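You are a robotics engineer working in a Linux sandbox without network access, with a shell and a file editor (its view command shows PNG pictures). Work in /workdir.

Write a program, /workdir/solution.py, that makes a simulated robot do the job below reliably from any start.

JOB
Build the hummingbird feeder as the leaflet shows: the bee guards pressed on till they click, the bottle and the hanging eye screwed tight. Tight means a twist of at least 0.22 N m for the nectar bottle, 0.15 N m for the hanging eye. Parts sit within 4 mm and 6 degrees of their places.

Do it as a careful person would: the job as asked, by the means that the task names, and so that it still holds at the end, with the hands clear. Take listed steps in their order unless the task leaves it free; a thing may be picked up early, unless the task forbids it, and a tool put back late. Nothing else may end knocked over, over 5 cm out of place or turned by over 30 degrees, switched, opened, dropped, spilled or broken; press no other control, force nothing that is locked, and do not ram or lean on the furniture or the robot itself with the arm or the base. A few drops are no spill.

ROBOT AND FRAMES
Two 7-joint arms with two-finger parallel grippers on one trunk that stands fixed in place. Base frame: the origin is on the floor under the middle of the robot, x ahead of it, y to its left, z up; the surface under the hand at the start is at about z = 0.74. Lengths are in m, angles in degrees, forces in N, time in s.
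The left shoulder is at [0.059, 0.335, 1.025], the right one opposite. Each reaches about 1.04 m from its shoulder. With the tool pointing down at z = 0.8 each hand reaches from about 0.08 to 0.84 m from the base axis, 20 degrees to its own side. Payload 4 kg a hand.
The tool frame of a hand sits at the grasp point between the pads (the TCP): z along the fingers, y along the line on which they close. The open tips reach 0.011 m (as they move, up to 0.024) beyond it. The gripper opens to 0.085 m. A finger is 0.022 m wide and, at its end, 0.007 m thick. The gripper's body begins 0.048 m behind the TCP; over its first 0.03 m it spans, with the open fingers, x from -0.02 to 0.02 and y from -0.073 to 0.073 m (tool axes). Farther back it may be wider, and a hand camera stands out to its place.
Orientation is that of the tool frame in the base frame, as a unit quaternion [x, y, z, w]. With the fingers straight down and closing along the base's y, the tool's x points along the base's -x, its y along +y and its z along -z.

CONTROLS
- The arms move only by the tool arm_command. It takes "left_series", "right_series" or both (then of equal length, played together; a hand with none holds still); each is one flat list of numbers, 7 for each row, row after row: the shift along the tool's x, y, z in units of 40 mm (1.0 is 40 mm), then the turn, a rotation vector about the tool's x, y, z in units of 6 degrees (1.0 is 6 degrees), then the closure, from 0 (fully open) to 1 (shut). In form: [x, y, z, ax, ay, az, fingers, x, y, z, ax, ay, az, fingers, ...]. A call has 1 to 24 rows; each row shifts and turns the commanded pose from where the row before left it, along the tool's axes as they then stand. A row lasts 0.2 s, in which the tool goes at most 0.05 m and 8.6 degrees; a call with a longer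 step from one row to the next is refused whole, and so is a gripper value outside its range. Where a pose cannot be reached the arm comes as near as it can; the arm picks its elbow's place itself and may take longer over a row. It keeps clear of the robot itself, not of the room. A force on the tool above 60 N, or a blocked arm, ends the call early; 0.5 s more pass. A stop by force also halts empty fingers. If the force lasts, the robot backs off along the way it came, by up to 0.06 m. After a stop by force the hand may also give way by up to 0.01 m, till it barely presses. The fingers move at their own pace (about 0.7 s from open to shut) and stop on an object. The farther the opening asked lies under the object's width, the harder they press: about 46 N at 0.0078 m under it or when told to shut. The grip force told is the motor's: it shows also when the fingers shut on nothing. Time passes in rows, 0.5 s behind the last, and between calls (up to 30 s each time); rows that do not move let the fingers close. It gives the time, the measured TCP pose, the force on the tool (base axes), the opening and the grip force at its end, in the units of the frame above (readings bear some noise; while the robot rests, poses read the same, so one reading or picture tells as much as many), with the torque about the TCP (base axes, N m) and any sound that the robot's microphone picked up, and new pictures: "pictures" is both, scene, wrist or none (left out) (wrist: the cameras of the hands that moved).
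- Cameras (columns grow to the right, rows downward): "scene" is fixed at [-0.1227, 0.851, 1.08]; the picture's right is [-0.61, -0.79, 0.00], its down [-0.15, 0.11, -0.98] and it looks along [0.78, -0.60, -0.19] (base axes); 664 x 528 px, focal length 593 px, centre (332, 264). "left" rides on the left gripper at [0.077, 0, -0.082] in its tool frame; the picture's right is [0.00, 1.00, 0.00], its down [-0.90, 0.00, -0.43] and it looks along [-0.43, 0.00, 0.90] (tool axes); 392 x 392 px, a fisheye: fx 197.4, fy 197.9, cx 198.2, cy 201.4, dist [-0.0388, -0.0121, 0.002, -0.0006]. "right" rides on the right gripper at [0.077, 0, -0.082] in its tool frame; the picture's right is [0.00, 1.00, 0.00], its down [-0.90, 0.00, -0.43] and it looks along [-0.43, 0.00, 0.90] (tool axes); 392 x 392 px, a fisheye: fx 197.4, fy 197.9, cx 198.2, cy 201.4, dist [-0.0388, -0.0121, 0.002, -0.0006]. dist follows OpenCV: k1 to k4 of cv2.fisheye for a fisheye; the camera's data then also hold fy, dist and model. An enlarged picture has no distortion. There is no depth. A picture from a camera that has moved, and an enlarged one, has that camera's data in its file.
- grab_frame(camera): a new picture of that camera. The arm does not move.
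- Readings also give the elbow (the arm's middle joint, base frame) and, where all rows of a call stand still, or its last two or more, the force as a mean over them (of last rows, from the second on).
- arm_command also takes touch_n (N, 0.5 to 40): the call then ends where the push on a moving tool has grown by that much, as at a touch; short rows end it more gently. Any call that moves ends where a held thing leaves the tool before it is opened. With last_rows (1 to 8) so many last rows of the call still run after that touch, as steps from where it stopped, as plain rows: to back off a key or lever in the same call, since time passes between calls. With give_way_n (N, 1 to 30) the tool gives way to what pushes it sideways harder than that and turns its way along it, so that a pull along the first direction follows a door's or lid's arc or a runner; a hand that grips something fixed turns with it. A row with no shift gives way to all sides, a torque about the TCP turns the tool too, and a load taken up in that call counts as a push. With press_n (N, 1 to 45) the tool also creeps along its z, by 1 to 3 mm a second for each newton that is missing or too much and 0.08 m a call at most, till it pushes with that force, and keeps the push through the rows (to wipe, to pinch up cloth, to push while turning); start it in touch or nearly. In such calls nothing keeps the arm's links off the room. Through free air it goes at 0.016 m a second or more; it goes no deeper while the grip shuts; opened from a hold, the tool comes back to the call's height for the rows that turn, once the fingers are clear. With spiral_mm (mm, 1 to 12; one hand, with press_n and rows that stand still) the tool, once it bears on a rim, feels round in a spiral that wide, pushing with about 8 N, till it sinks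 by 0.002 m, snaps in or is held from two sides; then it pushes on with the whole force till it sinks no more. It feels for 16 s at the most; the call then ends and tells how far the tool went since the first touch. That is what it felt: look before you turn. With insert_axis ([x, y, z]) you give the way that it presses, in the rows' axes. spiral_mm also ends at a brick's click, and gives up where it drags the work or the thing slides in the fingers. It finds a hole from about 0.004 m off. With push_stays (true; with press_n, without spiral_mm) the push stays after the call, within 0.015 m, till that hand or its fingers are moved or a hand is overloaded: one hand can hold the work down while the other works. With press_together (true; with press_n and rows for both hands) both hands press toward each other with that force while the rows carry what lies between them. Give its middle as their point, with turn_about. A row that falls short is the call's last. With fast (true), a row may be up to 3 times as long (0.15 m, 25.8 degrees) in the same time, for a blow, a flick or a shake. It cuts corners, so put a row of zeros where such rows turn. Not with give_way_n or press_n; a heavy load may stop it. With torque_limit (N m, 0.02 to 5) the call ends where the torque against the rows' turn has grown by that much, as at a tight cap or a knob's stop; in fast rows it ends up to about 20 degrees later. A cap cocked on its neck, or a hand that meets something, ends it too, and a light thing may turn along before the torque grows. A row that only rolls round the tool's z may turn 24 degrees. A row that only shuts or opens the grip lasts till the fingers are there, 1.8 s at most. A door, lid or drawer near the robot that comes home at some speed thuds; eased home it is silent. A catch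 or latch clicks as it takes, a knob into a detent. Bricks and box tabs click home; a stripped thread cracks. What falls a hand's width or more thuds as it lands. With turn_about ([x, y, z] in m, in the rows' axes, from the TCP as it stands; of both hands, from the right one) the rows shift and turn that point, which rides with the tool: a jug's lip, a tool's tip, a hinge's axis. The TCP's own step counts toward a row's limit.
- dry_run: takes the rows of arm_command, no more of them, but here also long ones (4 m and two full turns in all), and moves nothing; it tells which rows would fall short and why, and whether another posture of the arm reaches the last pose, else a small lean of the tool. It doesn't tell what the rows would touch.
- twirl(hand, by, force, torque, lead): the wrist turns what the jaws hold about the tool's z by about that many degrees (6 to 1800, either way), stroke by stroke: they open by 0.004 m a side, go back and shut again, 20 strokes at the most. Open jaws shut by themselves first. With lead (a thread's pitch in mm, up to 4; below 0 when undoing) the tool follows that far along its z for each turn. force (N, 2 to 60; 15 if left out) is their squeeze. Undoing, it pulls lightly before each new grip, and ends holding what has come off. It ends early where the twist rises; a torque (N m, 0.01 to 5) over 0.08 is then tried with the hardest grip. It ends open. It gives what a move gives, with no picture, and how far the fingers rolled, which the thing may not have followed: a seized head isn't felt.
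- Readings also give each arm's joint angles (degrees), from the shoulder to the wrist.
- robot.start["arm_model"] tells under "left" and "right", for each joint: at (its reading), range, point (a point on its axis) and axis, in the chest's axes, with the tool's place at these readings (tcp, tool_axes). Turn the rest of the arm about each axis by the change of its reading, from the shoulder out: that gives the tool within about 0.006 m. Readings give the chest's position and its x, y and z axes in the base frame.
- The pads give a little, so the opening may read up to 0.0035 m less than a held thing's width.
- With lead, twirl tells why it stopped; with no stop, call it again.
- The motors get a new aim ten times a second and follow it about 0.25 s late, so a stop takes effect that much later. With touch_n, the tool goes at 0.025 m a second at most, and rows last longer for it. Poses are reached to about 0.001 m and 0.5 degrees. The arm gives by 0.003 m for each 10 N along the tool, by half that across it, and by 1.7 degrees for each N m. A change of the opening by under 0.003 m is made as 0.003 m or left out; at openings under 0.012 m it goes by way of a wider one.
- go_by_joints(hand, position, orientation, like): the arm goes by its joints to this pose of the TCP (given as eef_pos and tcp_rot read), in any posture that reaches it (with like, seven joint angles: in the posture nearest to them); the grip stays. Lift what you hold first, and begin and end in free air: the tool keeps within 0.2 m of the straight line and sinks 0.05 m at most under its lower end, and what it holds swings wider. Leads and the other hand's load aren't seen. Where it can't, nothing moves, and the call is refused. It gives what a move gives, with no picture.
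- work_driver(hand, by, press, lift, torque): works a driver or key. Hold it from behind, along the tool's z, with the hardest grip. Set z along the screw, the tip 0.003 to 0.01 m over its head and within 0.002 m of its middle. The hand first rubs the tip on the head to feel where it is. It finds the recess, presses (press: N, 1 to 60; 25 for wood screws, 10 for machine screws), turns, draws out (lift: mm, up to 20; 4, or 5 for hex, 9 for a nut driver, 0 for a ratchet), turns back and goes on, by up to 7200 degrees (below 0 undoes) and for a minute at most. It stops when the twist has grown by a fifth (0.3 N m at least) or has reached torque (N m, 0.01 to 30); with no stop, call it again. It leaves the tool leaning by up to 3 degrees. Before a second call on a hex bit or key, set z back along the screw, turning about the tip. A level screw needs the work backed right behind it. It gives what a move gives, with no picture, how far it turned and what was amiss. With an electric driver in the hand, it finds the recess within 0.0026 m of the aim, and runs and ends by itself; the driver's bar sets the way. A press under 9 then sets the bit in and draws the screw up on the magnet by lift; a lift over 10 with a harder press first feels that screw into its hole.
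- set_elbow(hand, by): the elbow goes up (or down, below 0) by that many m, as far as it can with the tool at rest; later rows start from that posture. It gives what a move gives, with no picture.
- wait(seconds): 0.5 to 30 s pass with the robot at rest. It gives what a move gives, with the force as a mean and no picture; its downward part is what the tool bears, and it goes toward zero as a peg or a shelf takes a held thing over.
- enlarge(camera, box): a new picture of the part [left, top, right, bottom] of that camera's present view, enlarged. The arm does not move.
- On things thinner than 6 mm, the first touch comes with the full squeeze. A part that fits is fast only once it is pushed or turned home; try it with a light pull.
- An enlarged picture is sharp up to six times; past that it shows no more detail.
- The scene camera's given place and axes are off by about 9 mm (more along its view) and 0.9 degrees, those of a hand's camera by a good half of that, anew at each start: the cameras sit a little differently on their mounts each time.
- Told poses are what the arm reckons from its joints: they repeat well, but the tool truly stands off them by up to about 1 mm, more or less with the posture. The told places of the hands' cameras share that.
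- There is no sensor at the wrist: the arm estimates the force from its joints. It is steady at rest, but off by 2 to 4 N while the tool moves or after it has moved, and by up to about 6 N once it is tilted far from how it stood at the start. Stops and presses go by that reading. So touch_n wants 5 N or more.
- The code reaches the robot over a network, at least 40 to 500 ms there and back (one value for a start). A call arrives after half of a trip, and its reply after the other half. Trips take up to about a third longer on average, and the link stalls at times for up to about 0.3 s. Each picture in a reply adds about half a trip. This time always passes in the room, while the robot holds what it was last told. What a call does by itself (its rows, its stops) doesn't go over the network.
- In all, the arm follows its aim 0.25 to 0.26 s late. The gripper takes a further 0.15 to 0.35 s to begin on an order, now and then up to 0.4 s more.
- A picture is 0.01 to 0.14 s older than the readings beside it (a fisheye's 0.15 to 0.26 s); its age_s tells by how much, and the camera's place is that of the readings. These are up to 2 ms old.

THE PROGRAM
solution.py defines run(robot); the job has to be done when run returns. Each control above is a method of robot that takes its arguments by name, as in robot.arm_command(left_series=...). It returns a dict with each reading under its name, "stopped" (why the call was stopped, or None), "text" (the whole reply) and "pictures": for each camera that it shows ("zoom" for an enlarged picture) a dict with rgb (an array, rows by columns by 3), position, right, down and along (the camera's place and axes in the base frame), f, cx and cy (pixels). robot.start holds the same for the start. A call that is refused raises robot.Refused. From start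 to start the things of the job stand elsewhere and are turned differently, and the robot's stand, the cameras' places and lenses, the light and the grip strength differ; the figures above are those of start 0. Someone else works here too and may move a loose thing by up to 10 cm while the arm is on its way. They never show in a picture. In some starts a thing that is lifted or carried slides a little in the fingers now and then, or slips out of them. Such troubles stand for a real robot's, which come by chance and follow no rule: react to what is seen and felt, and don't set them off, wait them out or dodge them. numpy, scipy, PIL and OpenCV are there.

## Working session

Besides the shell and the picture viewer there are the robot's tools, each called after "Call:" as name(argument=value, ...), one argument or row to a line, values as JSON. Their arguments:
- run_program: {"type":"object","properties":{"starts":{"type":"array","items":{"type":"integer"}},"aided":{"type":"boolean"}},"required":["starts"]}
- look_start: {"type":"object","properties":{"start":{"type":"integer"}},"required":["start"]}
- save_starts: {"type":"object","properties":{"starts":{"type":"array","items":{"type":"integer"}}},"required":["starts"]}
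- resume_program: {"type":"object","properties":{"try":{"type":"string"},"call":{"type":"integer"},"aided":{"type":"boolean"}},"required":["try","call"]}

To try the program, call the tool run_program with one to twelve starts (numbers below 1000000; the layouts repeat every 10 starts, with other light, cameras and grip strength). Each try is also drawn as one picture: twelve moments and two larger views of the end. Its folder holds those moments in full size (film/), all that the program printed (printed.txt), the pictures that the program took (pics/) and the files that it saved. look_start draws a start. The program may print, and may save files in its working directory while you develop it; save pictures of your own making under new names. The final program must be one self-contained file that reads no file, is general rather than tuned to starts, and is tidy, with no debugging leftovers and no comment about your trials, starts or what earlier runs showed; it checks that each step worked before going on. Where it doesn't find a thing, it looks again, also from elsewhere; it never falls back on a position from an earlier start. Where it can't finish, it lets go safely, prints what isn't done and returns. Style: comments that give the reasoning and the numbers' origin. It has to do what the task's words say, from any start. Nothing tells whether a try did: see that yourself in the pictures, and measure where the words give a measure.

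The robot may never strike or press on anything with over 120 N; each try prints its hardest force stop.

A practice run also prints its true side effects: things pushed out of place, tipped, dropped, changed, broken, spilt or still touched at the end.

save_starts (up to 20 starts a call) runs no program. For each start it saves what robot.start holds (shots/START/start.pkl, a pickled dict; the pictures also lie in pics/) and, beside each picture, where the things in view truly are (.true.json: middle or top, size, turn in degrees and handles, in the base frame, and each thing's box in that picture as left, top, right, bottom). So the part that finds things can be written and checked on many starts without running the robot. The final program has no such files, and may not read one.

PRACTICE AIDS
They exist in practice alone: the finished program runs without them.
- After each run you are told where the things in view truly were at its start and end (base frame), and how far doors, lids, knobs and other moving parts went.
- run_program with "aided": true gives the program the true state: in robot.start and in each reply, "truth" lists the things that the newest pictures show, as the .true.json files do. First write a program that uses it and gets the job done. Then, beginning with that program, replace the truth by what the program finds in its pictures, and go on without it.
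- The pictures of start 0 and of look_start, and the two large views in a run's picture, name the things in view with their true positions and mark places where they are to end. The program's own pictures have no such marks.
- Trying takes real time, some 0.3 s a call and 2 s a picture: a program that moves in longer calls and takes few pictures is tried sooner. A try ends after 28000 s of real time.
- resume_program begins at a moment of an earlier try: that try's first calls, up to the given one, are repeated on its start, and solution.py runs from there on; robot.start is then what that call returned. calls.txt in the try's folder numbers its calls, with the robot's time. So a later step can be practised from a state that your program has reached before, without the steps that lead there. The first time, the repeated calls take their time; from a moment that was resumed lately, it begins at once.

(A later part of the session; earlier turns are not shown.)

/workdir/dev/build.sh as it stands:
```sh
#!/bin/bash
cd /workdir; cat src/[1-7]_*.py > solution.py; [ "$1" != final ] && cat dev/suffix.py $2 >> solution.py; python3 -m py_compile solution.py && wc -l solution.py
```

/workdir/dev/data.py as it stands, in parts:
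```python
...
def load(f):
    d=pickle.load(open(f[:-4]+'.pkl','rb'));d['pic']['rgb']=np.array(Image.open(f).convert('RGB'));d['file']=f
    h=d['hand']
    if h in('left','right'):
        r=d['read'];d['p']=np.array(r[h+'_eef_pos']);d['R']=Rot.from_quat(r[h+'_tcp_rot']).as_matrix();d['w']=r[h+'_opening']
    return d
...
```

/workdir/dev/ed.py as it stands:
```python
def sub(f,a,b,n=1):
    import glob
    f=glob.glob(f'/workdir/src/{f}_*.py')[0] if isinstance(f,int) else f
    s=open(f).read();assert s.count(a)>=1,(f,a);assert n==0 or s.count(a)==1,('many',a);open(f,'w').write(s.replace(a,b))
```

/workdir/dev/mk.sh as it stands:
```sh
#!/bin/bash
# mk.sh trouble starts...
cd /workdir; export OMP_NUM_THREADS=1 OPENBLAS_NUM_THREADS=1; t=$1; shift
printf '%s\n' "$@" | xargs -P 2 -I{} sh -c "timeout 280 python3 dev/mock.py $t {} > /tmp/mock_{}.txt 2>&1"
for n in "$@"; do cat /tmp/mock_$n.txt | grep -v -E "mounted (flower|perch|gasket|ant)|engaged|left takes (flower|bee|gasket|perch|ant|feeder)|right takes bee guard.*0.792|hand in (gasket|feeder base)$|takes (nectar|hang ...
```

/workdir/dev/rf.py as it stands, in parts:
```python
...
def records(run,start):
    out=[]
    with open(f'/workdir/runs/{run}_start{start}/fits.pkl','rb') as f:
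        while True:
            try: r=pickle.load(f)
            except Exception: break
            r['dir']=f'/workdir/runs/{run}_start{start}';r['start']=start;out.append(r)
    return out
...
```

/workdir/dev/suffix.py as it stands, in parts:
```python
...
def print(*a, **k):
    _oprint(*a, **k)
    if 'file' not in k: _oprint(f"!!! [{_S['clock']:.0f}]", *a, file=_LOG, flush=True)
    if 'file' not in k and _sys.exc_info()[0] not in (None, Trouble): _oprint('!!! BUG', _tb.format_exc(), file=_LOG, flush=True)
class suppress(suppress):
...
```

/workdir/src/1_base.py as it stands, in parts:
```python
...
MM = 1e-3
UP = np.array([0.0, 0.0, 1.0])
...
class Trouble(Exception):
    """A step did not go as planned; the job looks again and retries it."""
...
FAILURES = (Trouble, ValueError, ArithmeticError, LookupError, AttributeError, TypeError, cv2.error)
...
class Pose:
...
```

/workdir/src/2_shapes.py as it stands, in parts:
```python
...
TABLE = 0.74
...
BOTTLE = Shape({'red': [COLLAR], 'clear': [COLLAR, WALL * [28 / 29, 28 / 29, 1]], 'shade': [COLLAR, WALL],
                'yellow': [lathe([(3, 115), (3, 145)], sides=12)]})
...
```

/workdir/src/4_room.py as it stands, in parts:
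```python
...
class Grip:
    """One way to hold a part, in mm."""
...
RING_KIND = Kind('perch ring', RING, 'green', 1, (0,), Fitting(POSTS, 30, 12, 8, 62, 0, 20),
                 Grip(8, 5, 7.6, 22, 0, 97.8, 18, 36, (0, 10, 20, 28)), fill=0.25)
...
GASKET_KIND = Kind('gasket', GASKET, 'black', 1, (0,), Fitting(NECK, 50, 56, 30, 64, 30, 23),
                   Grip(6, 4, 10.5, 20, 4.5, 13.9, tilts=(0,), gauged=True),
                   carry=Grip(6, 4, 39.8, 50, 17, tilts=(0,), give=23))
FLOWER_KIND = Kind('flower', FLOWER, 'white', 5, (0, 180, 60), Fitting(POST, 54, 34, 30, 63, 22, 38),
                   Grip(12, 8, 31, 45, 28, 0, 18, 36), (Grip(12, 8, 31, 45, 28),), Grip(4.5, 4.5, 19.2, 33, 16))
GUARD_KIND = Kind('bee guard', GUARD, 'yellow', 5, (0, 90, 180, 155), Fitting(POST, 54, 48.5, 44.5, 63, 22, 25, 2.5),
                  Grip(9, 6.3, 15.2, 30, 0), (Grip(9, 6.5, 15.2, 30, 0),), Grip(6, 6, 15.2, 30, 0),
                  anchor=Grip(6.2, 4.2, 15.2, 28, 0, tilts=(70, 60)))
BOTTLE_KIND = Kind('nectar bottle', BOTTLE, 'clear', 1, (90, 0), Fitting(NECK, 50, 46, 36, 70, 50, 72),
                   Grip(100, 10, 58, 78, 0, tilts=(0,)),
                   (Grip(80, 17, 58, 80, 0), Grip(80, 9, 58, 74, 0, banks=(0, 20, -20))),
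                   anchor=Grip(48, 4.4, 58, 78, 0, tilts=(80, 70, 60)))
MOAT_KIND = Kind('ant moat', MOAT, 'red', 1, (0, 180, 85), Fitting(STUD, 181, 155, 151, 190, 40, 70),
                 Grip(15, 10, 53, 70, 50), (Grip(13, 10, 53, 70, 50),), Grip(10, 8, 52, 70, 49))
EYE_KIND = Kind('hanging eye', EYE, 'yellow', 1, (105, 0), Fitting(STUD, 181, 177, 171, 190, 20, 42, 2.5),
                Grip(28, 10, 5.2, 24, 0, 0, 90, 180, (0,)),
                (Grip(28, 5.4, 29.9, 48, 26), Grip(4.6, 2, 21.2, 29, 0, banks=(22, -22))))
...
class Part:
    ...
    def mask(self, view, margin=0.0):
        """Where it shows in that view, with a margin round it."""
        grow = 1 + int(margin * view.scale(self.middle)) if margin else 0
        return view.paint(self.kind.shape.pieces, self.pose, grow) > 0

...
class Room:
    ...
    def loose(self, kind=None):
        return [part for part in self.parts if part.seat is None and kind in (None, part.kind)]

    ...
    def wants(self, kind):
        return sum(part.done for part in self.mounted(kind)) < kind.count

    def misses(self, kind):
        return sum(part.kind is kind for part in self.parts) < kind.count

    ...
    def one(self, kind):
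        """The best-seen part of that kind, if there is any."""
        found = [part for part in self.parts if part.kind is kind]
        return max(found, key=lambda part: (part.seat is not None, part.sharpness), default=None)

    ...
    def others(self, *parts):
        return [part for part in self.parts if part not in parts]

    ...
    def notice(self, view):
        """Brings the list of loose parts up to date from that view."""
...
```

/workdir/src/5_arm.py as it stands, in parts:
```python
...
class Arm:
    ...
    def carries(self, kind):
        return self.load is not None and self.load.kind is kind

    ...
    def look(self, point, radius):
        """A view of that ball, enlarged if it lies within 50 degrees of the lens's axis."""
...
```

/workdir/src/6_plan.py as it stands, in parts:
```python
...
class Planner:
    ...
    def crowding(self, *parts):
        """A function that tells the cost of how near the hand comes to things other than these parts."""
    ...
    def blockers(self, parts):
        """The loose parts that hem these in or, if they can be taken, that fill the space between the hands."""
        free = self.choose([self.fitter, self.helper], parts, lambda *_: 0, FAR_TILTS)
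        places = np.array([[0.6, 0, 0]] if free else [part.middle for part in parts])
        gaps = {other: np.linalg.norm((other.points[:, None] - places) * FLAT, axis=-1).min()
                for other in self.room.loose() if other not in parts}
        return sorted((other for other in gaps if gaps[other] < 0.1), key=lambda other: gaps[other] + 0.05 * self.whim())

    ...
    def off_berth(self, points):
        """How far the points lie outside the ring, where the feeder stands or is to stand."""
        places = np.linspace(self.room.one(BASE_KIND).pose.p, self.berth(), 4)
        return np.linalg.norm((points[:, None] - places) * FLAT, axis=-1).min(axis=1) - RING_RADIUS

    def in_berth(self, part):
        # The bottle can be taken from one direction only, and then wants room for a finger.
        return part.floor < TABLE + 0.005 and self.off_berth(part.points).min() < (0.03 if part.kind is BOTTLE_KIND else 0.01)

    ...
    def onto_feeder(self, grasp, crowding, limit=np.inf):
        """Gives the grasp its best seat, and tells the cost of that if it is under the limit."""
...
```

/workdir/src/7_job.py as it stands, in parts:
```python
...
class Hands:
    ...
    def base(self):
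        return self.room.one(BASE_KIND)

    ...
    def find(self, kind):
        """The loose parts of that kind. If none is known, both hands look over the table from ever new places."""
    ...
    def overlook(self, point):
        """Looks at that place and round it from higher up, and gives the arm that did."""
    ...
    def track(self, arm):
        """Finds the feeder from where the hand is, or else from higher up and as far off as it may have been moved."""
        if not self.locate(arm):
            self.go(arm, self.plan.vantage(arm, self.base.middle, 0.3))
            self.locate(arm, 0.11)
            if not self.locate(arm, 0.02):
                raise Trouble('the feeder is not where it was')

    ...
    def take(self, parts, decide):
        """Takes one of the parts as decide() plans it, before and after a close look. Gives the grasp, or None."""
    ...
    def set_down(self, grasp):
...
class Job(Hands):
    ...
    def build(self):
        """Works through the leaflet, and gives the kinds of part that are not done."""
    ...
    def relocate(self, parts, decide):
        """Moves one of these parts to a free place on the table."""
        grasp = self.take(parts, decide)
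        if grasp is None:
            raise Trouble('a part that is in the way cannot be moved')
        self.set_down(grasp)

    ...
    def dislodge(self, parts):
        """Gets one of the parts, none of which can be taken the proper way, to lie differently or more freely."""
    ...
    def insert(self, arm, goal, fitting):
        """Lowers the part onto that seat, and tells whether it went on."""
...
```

```bash
cd /workdir/dev; cat > /tmp/e2.py <<'EOF'
from ed import sub
sub(4, """    fill: float = 0.7     # at least this share of its outline shows its colour
""", """    fill: float = 0.7     # at least this share of its outline shows its colour
    sag: float = 0        # its lowest point may sink by this much if it slides in the fingers
""")
sub(4, "(0, 10, 20, 28)), fill=0.25)", "(0, 10, 20, 28)), fill=0.25, sag=0.045)")
sub(4, "anchor=Grip(48, 4.4, 58, 78, 0, tilts=(80, 70, 60)))", "anchor=Grip(48, 4.4, 58, 78, 0, tilts=(80, 70, 60)), sag=0.016)")
sub(6, '''        relief = self.room.relief(0.028, self.room.others(arm.load))   # over half the step between the poses
        if arm.carries(BOTTLE_KIND):
            # It is kept low over the bare table, where a fall would topple it, and high over things that it could catch.
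            relief, smoothing = np.where(relief > TABLE + MM, relief + 0.016, TABLE + 0.012), 1
        else:
            # That floor clears a lying bottle that was not seen.
            relief, smoothing = np.maximum(relief, TABLE + 0.046), len(poses) ** 2
''', '''        relief = self.room.relief(0.028, self.room.others(arm.load))   # over half the step between the poses
        relief += (relief > TABLE + MM) * (arm.load.kind.sag if arm.load else 0)
        # The floor clears a lying bottle that was not seen. The bottle itself is kept low, as a fall would topple it.
        floor, smoothing = (0.012, 1) if arm.carries(BOTTLE_KIND) else (0.046, len(poses) ** 2)
        relief = np.maximum(relief, TABLE + floor)
''')
sub(6, '''        low, high = (UP * (height - fitting.seat) * MM for height in (fitting.entered - 4, fitting.clear + 10))
''', '''        low = UP * (fitting.entered - 4 - fitting.seat) * MM
        high = UP * ((fitting.clear + 10 - fitting.seat) * MM + kind.sag)
''')
sub(6, '''    def in_berth(self, part):
        # The bottle can be taken from one direction only, and then wants room for a finger.
        return part.floor < TABLE + 0.005 and self.off_berth(part.points).min() < (0.03 if part.kind is BOTTLE_KIND else 0.01)
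''', '''    def intruders(self):
        """The parts that lie there. The bottle can be taken from one direction only, and wants room for a finger."""
        return [part for part in self.room.loose() if part.kind is not RING_KIND and part.floor < TABLE + 0.005
                and self.off_berth(part.points).min() < (0.03 if part.kind is BOTTLE_KIND else 0.01)]
''')
sub(7, '''        """Moves one of these parts to a free place on the table."""
        grasp = self.take(parts, decide)
        if grasp is None:
            raise Trouble('a part that is in the way cannot be moved')
        self.set_down(grasp)
''', '''        """Moves one of these parts to a free place on the table, and tells whether there was a way to."""
        grasp = self.take(parts, decide)
        if grasp:
            self.set_down(grasp)
        return grasp is not None
''')
sub(7, '''        self.relocate(self.plan.blockers(parts), self.plan.clearance)
''', '''        if not self.relocate(self.plan.blockers(parts), self.plan.clearance):
            raise Trouble('a part that is in the way cannot be moved')
''')
sub(7, '''            parts = [part for part in self.room.loose() if part.kind is not RING_KIND and self.plan.in_berth(part)]
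            if not parts:
                return
            self.relocate(parts, self.plan.relocation)
''', '''            parts = self.plan.intruders()
            if not parts:
                return
            if not self.relocate(parts, self.plan.relocation):
                self.dislodge(parts)
''')
sub(7, '''                break
            self.plan.onto_feeder(grasp, self.plan.crowding(grasp.part))
''', '''                break
            if kind is RING_KIND and self.plan.intruders():
                raise Trouble('the feeder has been moved up to other parts')
            self.plan.onto_feeder(grasp, self.plan.crowding(grasp.part))
''')
sub(7, '''    def overlook(self, point):
        """Looks at that place and round it from higher up, and gives the arm that did."""
''', '''    def overlook(self, point, doubtful=()):
        """Looks at that place and round it from higher up, and gives the arm that did.

        The doubtful parts are known afterwards only if they have been seen anew.
        """
''')
sub(7, '''            self.track(arm)
        self.room.notice(arm.look(point, 0.14))
''', '''            self.track(arm)
        self.room.parts = self.room.others(*doubtful)
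        self.room.notice(arm.look(point, 0.14))
''')
sub(7, '''    def stray(self, kind, place):''', '''    def review(self):
        """Looks at all loose parts afresh, as some may have been pushed away unseen and others be listed twice."""
        left = self.room.loose()
        while left:
            point = left[0].middle
            near = left[:1] + [part for part in left[1:] if np.linalg.norm(part.points - point, axis=1).max() < 0.11]
            left = [part for part in left if part not in near]
            with suppress(*FAILURES):
                self.overlook(point, near)

    def stray(self, kind, place):''')
sub(7, '''                self.overlook(self.mishap)
''', '''                self.overlook(self.mishap)
            if self.plan.doubt % 4 == 2:
                self.review()
''')
sub(7, '''            self.room.parts = self.room.others(part)
            self.overlook(grasp.goal.p)
''', '''            self.overlook(grasp.goal.p, [part])
''')
sub(7, "PATIENCE = 12 ", "PATIENCE = 16 ")
EOF
PYTHONPATH=. python3 /tmp/e2.py; cd ..; grep -n "in_berth" dev/*.py | head; cat dev/st.py; sed -n 1,400p src/3_vision.py | grep -n "def \|^class "
```

```text
"""Loads a saved state of a real run into a Job on the mock robot."""
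import sys;sys.path.insert(0,'/workdir/dev')
from mock import *
import pickle,glob
def load_state(run,start,n):
    f=glob.glob(f'/workdir/runs/{run}_start{start}/state_{n:04d}_*.pkl')[0];S=pickle.load(open(f,'rb'))
    j=Job(Mock(start%10));R=j.room;K={k.name:k for k in KINDS};P=lambda x:None if x is None else Pose(*x)
    R.parts=[Part(K[n],P(p),sh,P(se),w,d) for n,p,sh,se,w,d in S['parts']]
    sh=R.wood.shape;R.wood=np.unpackbits(S['wood'])[:sh[0]*sh[1]].reshape(sh)>0;R.paper=np.unpackbits(S['paper'])[:sh[0]*sh[1]].reshape(sh)>0
    class V:
        smooth=np.zeros((4,4,3))
        def project(s,p): return np.zeros(p.shape[:-1]+(2,))
        def sees(s,p): return np.zeros(p.shape[:-1],bool)
        def tint(s,c): return np.zeros((4,4))
    R.chart(V())
    for a in (j.left,j.right): a.goal=P(S['arms'][a.name][2])
    return j
def top_view(j,out='/tmp/m1.png',tools=()):
    R=j.room;h=R.relief(0,R.parts);im=np.dstack([R.top*90,np.clip((h-TABLE)*2500,0,255),(h>TABLE+0.001)*120]).astype(np.uint8)
    for t in tools: im[R.cells(t)]=255
    from PIL import Image
    Image.fromarray(cv2.resize(im[::-1,::-1],None,fx=2,fy=2,interpolation=cv2.INTER_NEAREST)).save(out)
3:class View:
7:    def __init__(self, picture, tool, opening, mount, gains=1):
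21:    def mount(self, error):
27:    def balance(self):
33:    def hidden(self):
41:    def project(self, points):
50:    def meet(self, pixel, height):
58:    def scale(self, point):
63:    def tint(self, colour):
82:    def patches(self, colour):
98:    def paint(self, solids, pose, grow=0):
106:    def hide(self, shape, pose):
111:    def sees(self, pixels):
117:def split(mask):
123:def centre_of(mask):
127:def pick(image, pixels):
135:class Contour:
141:    def __getitem__(self, keep):
145:def outline(view, shape, pose, spacing=4.0):
174:def drop(view, contour, pixels, gap):
181:def slide(view, contours, reach):
197:def find_edges(view, contour, reach):
215:class Edges:
223:    def miss(self, pose):
228:def gather(view, contours, found):
235:def settle(miss, weight, spread, start, tolerance):
255:class Fit:
262:def fit(view, shape, guess, reach, turns=(0,), spread=None):
301:def fit_askew(view, place):
312:        def miss(values):
325:def calibrate(sightings, pose, mount):
330:    def miss(values):
```

```bash
cd /workdir/dev; cat > /tmp/e3.py <<'EOF'
from ed import sub
sub(7, '''            with suppress(*FAILURES):
                self.overlook(point, near)
''', '''            with suppress(*FAILURES):
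                self.overlook(point, near)
        if self.room.misses(BOTTLE_KIND):   # standing, it is in the way of the hands
            self.find(BOTTLE_KIND)
''')
sub(7, '''                self.overlook(self.mishap)
            if self.plan.doubt % 4 == 2:
                self.review()
''', '''                self.overlook(self.mishap)
            with suppress(*FAILURES):
                if self.plan.doubt % 4 == 2:
                    self.review()
''')
EOF
PYTHONPATH=. python3 /tmp/e3.py; cd ..; cat > dev/b_res2.py <<'EOF'
class _Stop(BaseException): pass
def body(job):
    R = job.room
    order = [RING_KIND, GASKET_KIND, FLOWER_KIND, GUARD_KIND, BOTTLE_KIND, MOAT_KIND, EYE_KIND]
    names = ['fit_ring', 'fit_gasket', 'fit_flower', 'fit_guard', 'fit_bottle', 'fit_moat', 'fit_eye']
    k = next(i for i, kind in enumerate(order) if R.wants(kind))
    job.mishap = job.base.middle
    job.plan.doubt = min(job.plan.doubt, 1)
    def stop(): raise _Stop
    for n in names[k + 1:]: setattr(job, n, stop)
    try:
        print('undone', [x.name for x in job.build()])
    except _Stop:
        print('KIND DONE')
EOF
ls runs/025_start125/state_* | tail -14 | head -4; python3 dev/mkres.py dev/b_res2.py 025:120:94 025:125:311
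```

```text
runs/025_start125/state_0257_fit_guard.pkl
runs/025_start125/state_0279_fit_guard.pkl
runs/025_start125/state_0299_fit_guard.pkl
runs/025_start125/state_0311_fit_guard.pkl
2466 solution.py
try 025_start120 call 94 clock 125.0
try 025_start125 call 311 clock 476.0
```

Call:
resume_program(
  try="025_start120",
  call=94,
)

```text
start 120: the program ran to its end; ended at 242 s after 109 calls; force stops 0; side effects: none; picture: runs/026_start120/film.png
truly, at the start (base frame, m): feeder base middle [0.72, 0.257, 0.767], turned 91.0 degrees; perch ring middle [0.74, 0.492, 0.747], turned -136.0 degrees; gasket middle [0.534, 0.274, 0.743], turned 100.0 degrees; feeder flower middle [0.585, 0.01, 0.747], turned 26.0 degrees; feeder flower middle [0.715, -0.046, 0.747], turned 58.0 degrees; feeder flower middle [0.66, -0.252, 0.747], turned 138.0 degrees; feeder flower middle [0.551, -0.096, 0.747], turned 89.0 degrees; feeder flower middle [0.691, -0.178, 0.747], turned -15.0 degrees; ant moat middle [0.706, 0.077, 0.75], turned -106.0 degrees; bee guard middle [0.521, -0.144, 0.747], turned -50.0 degrees; bee guard middle [0.51, 0.224, 0.747], turned 60.0 degrees; bee guard middle [0.817, -0.051, 0.747], turned 140.0 degrees; bee guard middle [0.763, -0.11, 0.747], turned 180.0 degrees; bee guard middle [0.497, 0.055, 0.747], turned -147.0 degrees; nectar bottle middle [0.58, 0.196, 0.769], turned -86.0 degrees; hanging eye middle [0.636, -0.054, 0.748], turned -54.0 degrees
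truly, at the end (base frame, m): feeder base middle [0.696, 0.216, 0.767], turned 60.0 degrees; perch ring middle [0.695, 0.217, 0.755], turned -157.0 degrees; gasket middle [0.534, 0.274, 0.743], turned 100.0 degrees; feeder flower middle [0.585, 0.01, 0.747], turned 26.0 degrees; feeder flower middle [0.715, -0.046, 0.747], turned 58.0 degrees; feeder flower middle [0.66, -0.252, 0.747], turned 138.0 degrees; feeder flower middle [0.551, -0.096, 0.747], turned 89.0 degrees; feeder flower middle [0.691, -0.178, 0.747], turned -15.0 degrees; ant moat middle [0.596, 0.366, 0.75], turned -37.0 degrees; bee guard middle [0.521, -0.144, 0.747], turned -50.0 degrees; bee guard middle [0.51, 0.224, 0.747], turned 60.0 degrees; bee guard middle [0.817, -0.051, 0.747], turned 140.0 degrees; bee guard middle [0.763, -0.11, 0.747], turned 180.0 degrees; bee guard middle [0.497, 0.055, 0.747], turned -147.0 degrees; nectar bottle middle [0.565, 0.694, 0.812], turned -60.0 degrees; hanging eye middle [0.636, -0.054, 0.748], turned -54.0 degrees
perch ring: the feeder was in the way
KIND DONE
```

Call:
resume_program(
  try="025_start125",
  call=311,
)

```text
start 125: the program ran to its end; ended at 599 s after 84 calls; force stops 0; side effects: none; picture: runs/027_start125/film.png
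truly, at the start (base frame, m): feeder base middle [0.686, 0.282, 0.767], turned -66.0 degrees; perch ring middle [0.702, 0.535, 0.747], turned -28.0 degrees; gasket middle [0.533, 0.35, 0.743], turned -172.0 degrees; feeder flower middle [0.537, 0.188, 0.747], turned -174.0 degrees; feeder flower middle [0.505, 0.281, 0.747], turned 6.0 degrees; feeder flower middle [0.57, -0.253, 0.747], turned -72.0 degrees; feeder flower middle [0.684, -0.283, 0.747], turned -26.0 degrees; feeder flower middle [0.574, 0.073, 0.747], turned -89.0 degrees; ant moat middle [0.543, -0.153, 0.75], turned 108.0 degrees; bee guard middle [0.798, 0.122, 0.747], turned 131.0 degrees; bee guard middle [0.601, -0.093, 0.747], turned 39.0 degrees; bee guard middle [0.674, -0.014, 0.747], turned 41.0 degrees; bee guard middle [0.725, -0.126, 0.747], turned 147.0 degrees; bee guard middle [0.508, -0.299, 0.747], turned -51.0 degrees; nectar bottle middle [0.693, 0.093, 0.769], turned -33.0 degrees; hanging eye middle [0.831, -0.112, 0.748], turned 10.0 degrees
truly, at the end (base frame, m): feeder base middle [0.683, 0.228, 0.767], turned -65.0 degrees; perch ring middle [0.684, 0.226, 0.755], turned -66.0 degrees; gasket middle [0.684, 0.228, 0.773], turned -175.0 degrees; feeder flower middle [0.728, 0.22, 0.777], turned 151.0 degrees; feeder flower middle [0.689, 0.183, 0.777], turned -66.0 degrees; feeder flower middle [0.652, 0.261, 0.777], turned -65.0 degrees; feeder flower middle [0.705, 0.268, 0.777], turned -65.0 degrees; feeder flower middle [0.642, 0.209, 0.777], turned -65.0 degrees; ant moat middle [0.543, -0.153, 0.75], turned 108.0 degrees; bee guard middle [0.642, 0.208, 0.792], turned 135.0 degrees; bee guard middle [0.729, 0.219, 0.792], turned 28.0 degrees; bee guard middle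 [0.689, 0.182, 0.792], turned 28.0 degrees; bee guard middle [0.652, 0.261, 0.792], turned 166.0 degrees; bee guard middle [0.706, 0.268, 0.792], turned -32.0 degrees; nectar bottle middle [0.655, 0.485, 0.812], turned 143.0 degrees; hanging eye middle [0.831, -0.112, 0.748], turned 10.0 degrees
bee guard: a part that is in the way cannot be moved
KIND DONE
```

```bash
cd /workdir; grep -v "^#\|fit@" runs/026_start120/log.txt | cut -c1-330; echo;  grep -v "^#\|fit@" runs/027_start125/log.txt | cut -c1-200
```

```text
=== fit_ring after call 3 at 0 s
   PLUCK None
!!! [150] perch ring: the feeder was in the way
   PARTS 17 rin(656,516) bot(540,743/90) bot(565,695) gua(511,225) gas(534,275) eye(638,-55/105) flo(716,-45) flo(586,10) gua(521,-144) flo(551,-96) gua(498,56) gua(818,-52) gua(764,-111) flo(660,-252) flo(691,-178) moa(699,17)
=== fit_ring after call 75 at 197 s
   plan l ant moat at 699,17,750 style=(28, 0, 0) side=-60 cost=2.07 -> table 595,365,740
   plan l ant moat at 698,17,750 style=(28, 0, 0) side=-60 cost=1.67 -> table 595,365,740
   plan l perch ring at 656,516,746 style=(0, 0, 0) side=60 cost=0.65 -> seat 696,215,748
   plan l perch ring at 656,515,746 style=(0, 0, 0) side=60 cost=0.25 -> seat 696,215,748
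!!! [242] KIND DONE
!!! BUG Traceback (most recent call last):
  File "solution.py", line 2456, in body
    print('undone', [x.name for x in job.build()])
                                     ~~~~~~~~~^^
  File "solution.py", line 1901, in build
    steps[undone[0]]()
    ~~~~~~~~~~~~~~~~^^
  File "solution.py", line 2453, in stop
    def stop(): raise _Stop
                ^^^^^^^^^^^
<run_path>._Stop


=== fit_guard after call 3 at 0 s
   PLUCK None
!!! [484] bee guard: a part that is in the way cannot be moved
   PARTS 16 moa(544,-153) gua(674,-15) eye(833,-112/105) bot(657,35/90)
=== fit_guard after call 42 at 525 s
   PLUCK None
   plan l nectar bottle at 657,35,769 style=(45, 0, 1) side=-33 cost=1.93 -> table 655,485,740
   plan l nectar bottle at 656,34,769 style=(45, 0, 1) side=-33 cost=1.53 -> table 655,485,740
   plan l bee guard at 674,-15,747 style=(28, 0, 0) side=0 cost=0.65 -> seat 689,185,784
   plan l bee guard at 674,-15,747 style=(28, 0, 0) side=0 cost=0.25 -> seat 689,185,784
!!! [599] KIND DONE
!!! BUG Traceback (most recent call last):
  File "solution.py", line 2456, in body
    print('undone', [x.name for x in job.build()])
                                     ~~~~~~~~~^^
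  File "solution.py", line 1901, in build
    steps[undone[0]]()
    ~~~~~~~~~~~~~~~~^^
  File "solution.py", line 2453, in stop
    def stop(): raise _Stop
                ^^^^^^^^^^^
<run_path>._Stop
```

```bash
cd /workdir; export OMP_NUM_THREADS=1 OPENBLAS_NUM_THREADS=1; sed -n 40,80p dev/rf.py; python3 - <<'EOF'
import sys; sys.path.insert(0,'dev')
from rf import *
for r in records('026','120'):
    if r['shape'] in ('BOTTLE','CAP'):
        P=Pose(*r['pose']); sh=BOTTLE
        print(r['n'], r['chain'][-60:], r['shape'], round(r['support'],2), r['seen'], (P(sh.middle)*1e3).round(), round(P.lean))
EOF
```

```text
                cv2.circle(im,tuple(int(x) for x in (u+0.5)*k*16-8),14,col,-1,cv2.LINE_AA,4)
    cv2.putText(im,text,(4,18),0,0.5,(255,255,255),1)
    return im
def sheet(ims,cols,out='/tmp/m1.png',w=None):
    w=w or max(i.shape[1] for i in ims)
    ims=[cv2.resize(i,(w,w),interpolation=cv2.INTER_AREA) for i in ims]
    while len(ims)%cols: ims.append(np.zeros_like(ims[0]))
    Image.fromarray(np.vstack([np.hstack(ims[i:i+cols]) for i in range(0,len(ims),cols)])).save(out)
TRUE={'BASE':'feeder base','POSTS':'feeder base','NECK':'feeder base','STUD':'nectar bottle','RING':'perch ring','GASKET':'gasket','FLOWER':'feeder flower','GUARD':'bee guard','CAP':'nectar bottle','BOTTLE':'nectar bottle','MOAT':'ant moat','EYE':'hanging eye','CROWN':'hanging eye'}
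def true_of(r,point=None,name=None):
    T=[t for t in r['truth'] or [] if t['name']==(name or TRUE.get(r['shape']))]
    p=Pose(*r['pose']).p if point is None else point
    return min(T,key=lambda t:apart(np.array(t['centre']),p)) if T else None
if __name__=='__main__':
    # rf.py run cols w start:n[:SHAPE] ...
    ims=[];cache={}
    for a in sys.argv[4:]:
        s,n,*sh=a.split(':')
        if s not in cache: cache[s]=records(sys.argv[1],s)
        R=[r for r in cache[s] if r['n']==int(n) and (not sh or r['shape']==sh[0])]
        if not R:
            ims.append(picture(f'/workdir/runs/{sys.argv[1]}_start{s}',int(n))['rgb']);continue
        r=max(R,key=lambda r:r['support'])
        ims.append(draw(view_of(r),[(globals()[r['shape']],Pose(*r['pose']))],text=f"{a} {r['shape']} {r['support']:.2f}"))
    sheet(ims,int(sys.argv[2]),w=int(sys.argv[3]))
29 recover>review>overlook>notice>recognise>identify BOTTLE 0.45 106 [540. 743. 769.] 90
29 recover>review>overlook>notice>recognise>identify CAP 0.49 18 [566. 693. 812.] 0
33 recover>review>overlook>notice>recognise>identify BOTTLE 0.22 210 [576. 675. 769.] 90
33 recover>review>overlook>notice>recognise>identify CAP 1.0 37 [565. 695. 812.] 0
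```

```bash
cd /workdir; sed -n 1,135p src/3_vision.py; sed -n 250,300p src/3_vision.py; grep -n "BOTTLE\|CAP" src/2_shapes.py
```

```text
# ------------------------------------------------------------------ vision

class View:
    """One picture of a hand camera, with the camera's place and colours corrected."""
    WOOD = np.array([155, 125, 77])   # the table as an average camera shows it

    def __init__(self, picture, tool, opening, mount, gains=1):
        self.picture, self.tool, self.opening = picture, tool, opening
        self.size = np.array(picture['rgb'].shape[1::-1])
        self.focal = np.array([picture['f'], picture.get('fy', picture['f'])])
        self.middle = np.array([picture['cx'], picture['cy']])
        self.lens = picture['dist'] if picture.get('model') == 'fisheye' else None
        self.mount(mount)
        self.smooth = cv2.GaussianBlur(np.float32(picture['rgb'] * gains), (0, 0), 0.8)
        # Ratios of the channels hardly change in the hand's shadow. The 4 keeps noise in the dark small.
        log = np.log(self.smooth + 4)
        self.redness = log[..., 0] - log[..., 1]
        self.yellowness = log[..., 1] - log[..., 2]
        self.tints = {}

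    def mount(self, error):
        """Corrects the told place of the camera by a shift and a turn in the tool's axes."""
        told = np.array([self.picture[name] for name in ('right', 'down', 'along')])
        self.eye = self.picture['position'] + self.tool.R @ error[:3]
        self.axes = told @ spin(self.tool.R @ error[3:]).T

    def balance(self):
        """The gains that take out the camera's colour cast. Most of the table ahead of the hand is bare wood."""
        ahead = np.stack(np.meshgrid(np.linspace(0.04, 0.3, 40), np.linspace(-0.2, 0.2, 40), [0]), -1).reshape(-1, 3)
        return self.WOOD / np.median(pick(self.smooth, self.project(self.tool.p * FLAT + UP * TABLE + ahead)), axis=0)

    @cached_property
    def hidden(self):
        """Mask of what the hand covers, and of the dark corners round a fisheye picture."""
        mask = self.paint([box(*ranges) for ranges in hand_boxes(self.opening)], self.tool, 1)
        if self.lens is not None:
            columns, rows = np.meshgrid(*map(np.arange, self.size))
            mask[np.hypot(columns - self.middle[0], rows - self.middle[1]) > 1.03 * self.focal[0]] = 1
        return mask

    def project(self, points):
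        d = (np.asarray(points) - self.eye) @ self.axes.T
        if self.lens is None:
            return d[..., :2] / np.maximum(d[..., 2:], 0.005) * self.focal + self.middle
        side = np.linalg.norm(d[..., :2], axis=-1, keepdims=True) + 1e-12
        angle = np.arctan2(side, d[..., 2:])
        bent = angle * np.polyval([*self.lens[::-1], 1], angle ** 2)
        return d[..., :2] / side * bent * self.focal + self.middle

    def meet(self, pixel, height):
        """Where the ray through that pixel reaches that height."""
        flat = (np.asarray(pixel, float) - self.middle) / self.focal
        if self.lens is not None:
            flat = cv2.fisheye.undistortPoints(flat.reshape(1, 1, 2), np.eye(3), np.array(self.lens))[0, 0]
        ray = flat @ self.axes[:2] + self.axes[2]
        return self.eye + ray * (height - self.eye[2]) / min(ray[2], -1e-3)

    def scale(self, point):
        """Pixels per metre at that point."""
        step = self.project([point, point + self.axes[0] * MM, point + self.axes[1] * MM])
        return float(np.linalg.norm(step[1:] - step[0], axis=1).mean() / MM)

    def tint(self, colour):
        """How well each pixel fits that colour: about 0 on wood, about 1 on the part."""
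        if colour not in self.tints:
            # (redness, yellowness): wood (0.21, 0.48), white (0.05, 0.1), red (over 0.8, 0.05),
            # yellow and brass (0.3, over 1), green (under -0.2, 0.4), the bottle's wall (0.3, 0.15).
            a, b, rgb = self.redness, self.yellowness, self.smooth
            tint = {
                'red': lambda: (a - 0.4 * b - 0.15) / 0.5,
                'yellow': lambda: (b + 1.5 * np.minimum(a, 0) - 0.58) / 0.5,
                'green': lambda: (0.15 - a) / 0.35,
                'white': lambda: (0.44 - np.hypot(a - 0.05, b - 0.08)) / 0.3 * ramp(rgb[..., 2], 25, 45),
                'black': lambda: np.log(100 / (rgb[..., 0] + 8)) / 0.7,
                'clear': lambda: (0.42 - b) / 0.2,
                'wood': lambda: (0.24 - np.hypot(a - 0.22, (b - 0.52) * 0.8)) / 0.1,
                'shade': lambda: np.log(rgb @ [0.5, 1, 1] + 50) / 0.1,
            }[colour]().astype(np.float32)
            self.tints[colour] = tint if colour in ('shade', 'black') else np.clip(tint, -0.2, 1.6)
        return self.tints[colour]

    def patches(self, colour):
        """Masks of the connected patches that are clearly of that colour."""
        a, b = self.redness, self.yellowness
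        mask = {
            'red': lambda: self.tint('red') > 0.7,
            'yellow': lambda: self.tint('yellow') > 0.5,
            'green': lambda: (a < -0.02) & (b > 0.25),
            'white': lambda: (self.tint('white') > 0.85) & (a < 0.15) & (self.smooth[..., 0] > 60),
            'black': lambda: (self.tint('black') > 0.6) & (np.abs(a) < 0.25) & (b < 0.36),
            'clear': lambda: (b < 0.3) & (a > 0.14) & (a < 0.7),
        }[colour]() & (self.hidden == 0)
        mask = mask.astype(np.uint8)
        if colour == 'clear':   # the blurred rim of every red thing has this colour too
            mask = cv2.morphologyEx(mask, cv2.MORPH_OPEN, np.ones((4, 4), np.uint8))
        return split(mask)

    def paint(self, solids, pose, grow=0):
        """Mask of the solids at that pose, grown by so many pixels."""
        mask = np.zeros(self.size[::-1], np.uint8)
        for solid in solids:
            hull = cv2.convexHull(np.clip(self.project(pose(solid)) * 16, -1e5, 1e5).astype(np.int32))
            cv2.fillConvexPoly(mask, hull, 1, shift=4)
        return cv2.dilate(mask, np.ones((2 * grow + 1,) * 2, np.uint8)) if grow else mask

    def hide(self, shape, pose):
        """Leaves a part in the fingers out of all later searches in this picture."""
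        own = np.any([self.tint(colour) > 0.3 for colour in shape.solids], axis=0)
        self.hidden |= cv2.dilate(self.paint(shape.pieces, pose, 3) & own, np.ones((5, 5), np.uint8))

    def sees(self, pixels):
        """Whether these pixels lie in the picture and are not hidden by the hand."""
        inside = np.all((pixels > 2) & (pixels < self.size - 3), axis=-1)
        return inside & (pick(self.hidden, pixels) == 0)


def split(mask):
    """The connected patches of a mask, without the specks."""
    count, labels, stats, _ = cv2.connectedComponentsWithStats(cv2.dilate(np.uint8(mask), np.ones((3, 3), np.uint8)))
    return [(labels == k) & (mask > 0) for k in range(1, count) if stats[k, cv2.CC_STAT_AREA] >= 45]


def centre_of(mask):
    return np.argwhere(mask).mean(axis=0)[::-1]


def pick(image, pixels):
    """The image's values at the nearest pixels."""
    column = np.clip(np.rint(pixels[..., 0]).astype(int), 0, image.shape[1] - 1)
    row = np.clip(np.rint(pixels[..., 1]).astype(int), 0, image.shape[0] - 1)
    return image[row, column]


@dataclass
class Contour:
    values[free] += change * spread[free]
    return values


@dataclass
class Fit:
    pose: Pose
    support: float = 0.0   # share of the visible outline on which an edge was found
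    seen: int = 0          # points of the outline that are in view
    edges: Edges = None


def fit(view, shape, guess, reach, turns=(0,), spread=None):
    """Fits the shape to the picture, up to reach from the guess and trying these turns.

    spread tells how freely it may shift and turn (base axes). By default it keeps its height and lean.
    """
    if spread is None:
        spread = [0.02, 0.02, 0, 0, 0, 15 if shape.period or guess.lean > 20 else 0]
    spread = np.append(spread, 0.7)   # last: pixels by which blur fattens the whole outline
    scale = view.scale(guess(shape.middle))
    tried = []
    for turn in turns:
        pose = guess.turned((guess.axis if shape is RING else UP) * turn, guess(shape.middle))
        contours = outline(view, shape, pose, 6.0)
        if contours:
            shift, score = slide(view, contours, reach * scale)
            if len(turns) > 1:   # the true turn may lie between two that are tried, so its far ends get some leeway
                gap = np.radians(turns[1] - turns[0]) / 4 * np.ptp(np.vstack([c.pixels for c in contours]), axis=0).max()
                score += np.concatenate([drop(view, c, c.pixels[:, None] + shift, max(gap, 1.5)) for c in contours]).mean()
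            tried.append((shift, score, pose, contours))
    if not tried:
        return Fit(guess)
    shift, _, start, contours = max(tried, key=lambda entry: entry[1])
    edges = gather(view, contours, [(c.normals @ shift, np.ones(len(c.pixels))) for c in contours])
    values = np.zeros(7)
    # A part that may turn can be off by some degrees yet, which moves its far ends most.
    first = 2.5 + (0.07 * np.ptp(edges.pixels, axis=0).max() / 2 if spread[3:6].any() else 0)
    for search in (None, first, (first + 2) / 2, 2.0):
        if search:
            contours = outline(view, shape, start.nudged(values))
            if not contours:
                return Fit(guess)
            edges = gather(view, contours, [find_edges(view, c, search) for c in contours])
        values = settle(lambda v: edges.miss(start.nudged(v)) - v[6], edges.weight, spread, values,
                        search / 2 if search else 100)
    pose = start.nudged(values)
    close = np.abs(edges.miss(pose) - values[6]) < max(1.2, 0.35 * MM * scale)
    return Fit(pose, float(np.mean(close * edges.weight)), len(close), edges)


94:CAP = Shape({'red': [lathe([(18, 115)], sides=32)]})   # all that shows clearly of a standing bottle
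97:BOTTLE = Shape({'red': [COLLAR], 'clear': [COLLAR, WALL * [28 / 29, 28 / 29, 1]], 'shade': [COLLAR, WALL],
```

```bash
cd /workdir/dev; cat > /tmp/e4.py <<'EOF'
from ed import sub
sub(4, '''            if (part.seat is not None or not sharper) and part.mask(view, 0.003)[patch].mean() > 0.85:
''', '''            # Seen aslant, a standing bottle could be mistaken for a lying one.
            settled = part.seat is not None or (part.kind is BOTTLE_KIND and part.upright)
            if (settled or not sharper) and part.mask(view, 0.003)[patch].mean() > 0.85:
''')
EOF
PYTHONPATH=. python3 /tmp/e4.py; cd ..; sed -i "s/_sys.exc_info()\[0\] not in (None, Trouble)/_sys.exc_info()[0] not in (None, Trouble) and issubclass(_sys.exc_info()[0], Exception)/" dev/suffix.py; dev/build.sh; dev/mk.sh 1 0 5 | grep -v "COLLISION left table"; cp -r src bak/src_028
```

```text
2422 solution.py
=== start 0
   [77] MOCK left takes nectar bottle w=57.9 shift=0.0 [0.58  0.196 0.769] tilt 45 j7 141
   [82] MOCK SLIP
   [82] MOCK left puts nectar bottle [0.574 0.399 0.829] fall 29.7 lean 54
perch ring: the held thing left the tool
   [103] MOCK left takes nectar bottle w=57.9 shift=0.0 [0.574 0.399 0.769] tilt 30 j7 -49
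   [110] MOCK SLIDE
   [117] MOCK left puts nectar bottle [0.567 0.695 0.813] fall -0.0 lean 0
   [212] MOCK SLIP
   [212] MOCK left puts flower [0.601 0.075 0.81 ] fall 62.6 lean 4
   [212] MOCK MOVED flower [-0.044  0.058  0.   ]
flower: the held thing left the tool
   [224] MOCK MOVED flower [0.036 0.036 0.   ]
flower: the flower is not where it was seen
   [341] MOCK SLIP
   [341] MOCK left puts flower [ 0.587 -0.059  0.807] fall 60.0 lean 0
flower: the held thing left the tool
   [432] MOCK MOVED bee guard [0.007 0.05  0.   ]
bee guard: the bee guard is not where it was seen
   [643] MOCK MOVED feeder base [-0.029  0.048  0.   ]
nectar bottle: the fingers missed it
   [763] MOCK right takes hanging eye w=29.1 shift=0.1 [ 0.636 -0.054  0.747] tilt 57 j7 -1
   [773] MOCK right puts hanging eye [ 0.595 -0.025  0.761] fall -0.0 lean 0
   [804] MOCK DRIFT
hanging eye: the moat has wandered off its axis
The feeder is built.
=== 0: clock 1071 cpu 27 calls 785 pics 210 real 49; mounted 16 clicks 5 tight [np.float64(0.5), np.float64(0.48)]
=== start 5
   [296] MOCK MOVED bee guard [ 0.022 -0.062  0.   ]
bee guard: the bee guard is not where it was seen
   [305] MOCK MOVED bee guard [-0.018 -0.059  0.   ]
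bee guard: the bee guard is not where it was seen
   [395] MOCK SLIDE
   [481] MOCK left takes nectar bottle w=57.9 shift=0.0 [0.693 0.093 0.769] tilt 45 j7 -17
   [491] MOCK SLIP
   [491] MOCK left puts nectar bottle [0.657 0.522 0.84 ] fall 26.0 lean 5
nectar bottle: the held thing left the tool
   [492] MOCK COLLISION left hand in nectar bottle 24.7 [0.657 0.518 0.852] ['recover', 'free', 'let_go', 'relax']
   [614] MOCK MOVED ant moat [-0.043 -0.013  0.   ]
ant moat: the ant moat is not where it was seen
   [668] MOCK right takes hanging eye w=21.3 shift=0.0 [ 0.831 -0.112  0.747] tilt 29 j7 110
   [677] MOCK right puts hanging eye [ 0.595 -0.025  0.749] fall -0.3 lean 104
   [694] MOCK left takes hanging eye w=29.1 shift=0.2 [ 0.595 -0.025  0.747] tilt 57 j7 1
   [707] MOCK left puts hanging eye [0.625 0.095 0.761] fall 0.0 lean 0
   [732] MOCK DRIFT
   [739] MOCK MOVED feeder base [-0.061 -0.057  0.   ]
hanging eye: the fingers missed it
hanging eye: the moat has wandered off its axis
The feeder is built.
=== 5: clock 1030 cpu 25 calls 757 pics 202 real 45; mounted 16 clicks 5 tight [np.float64(0.5), np.float64(0.53)]
```

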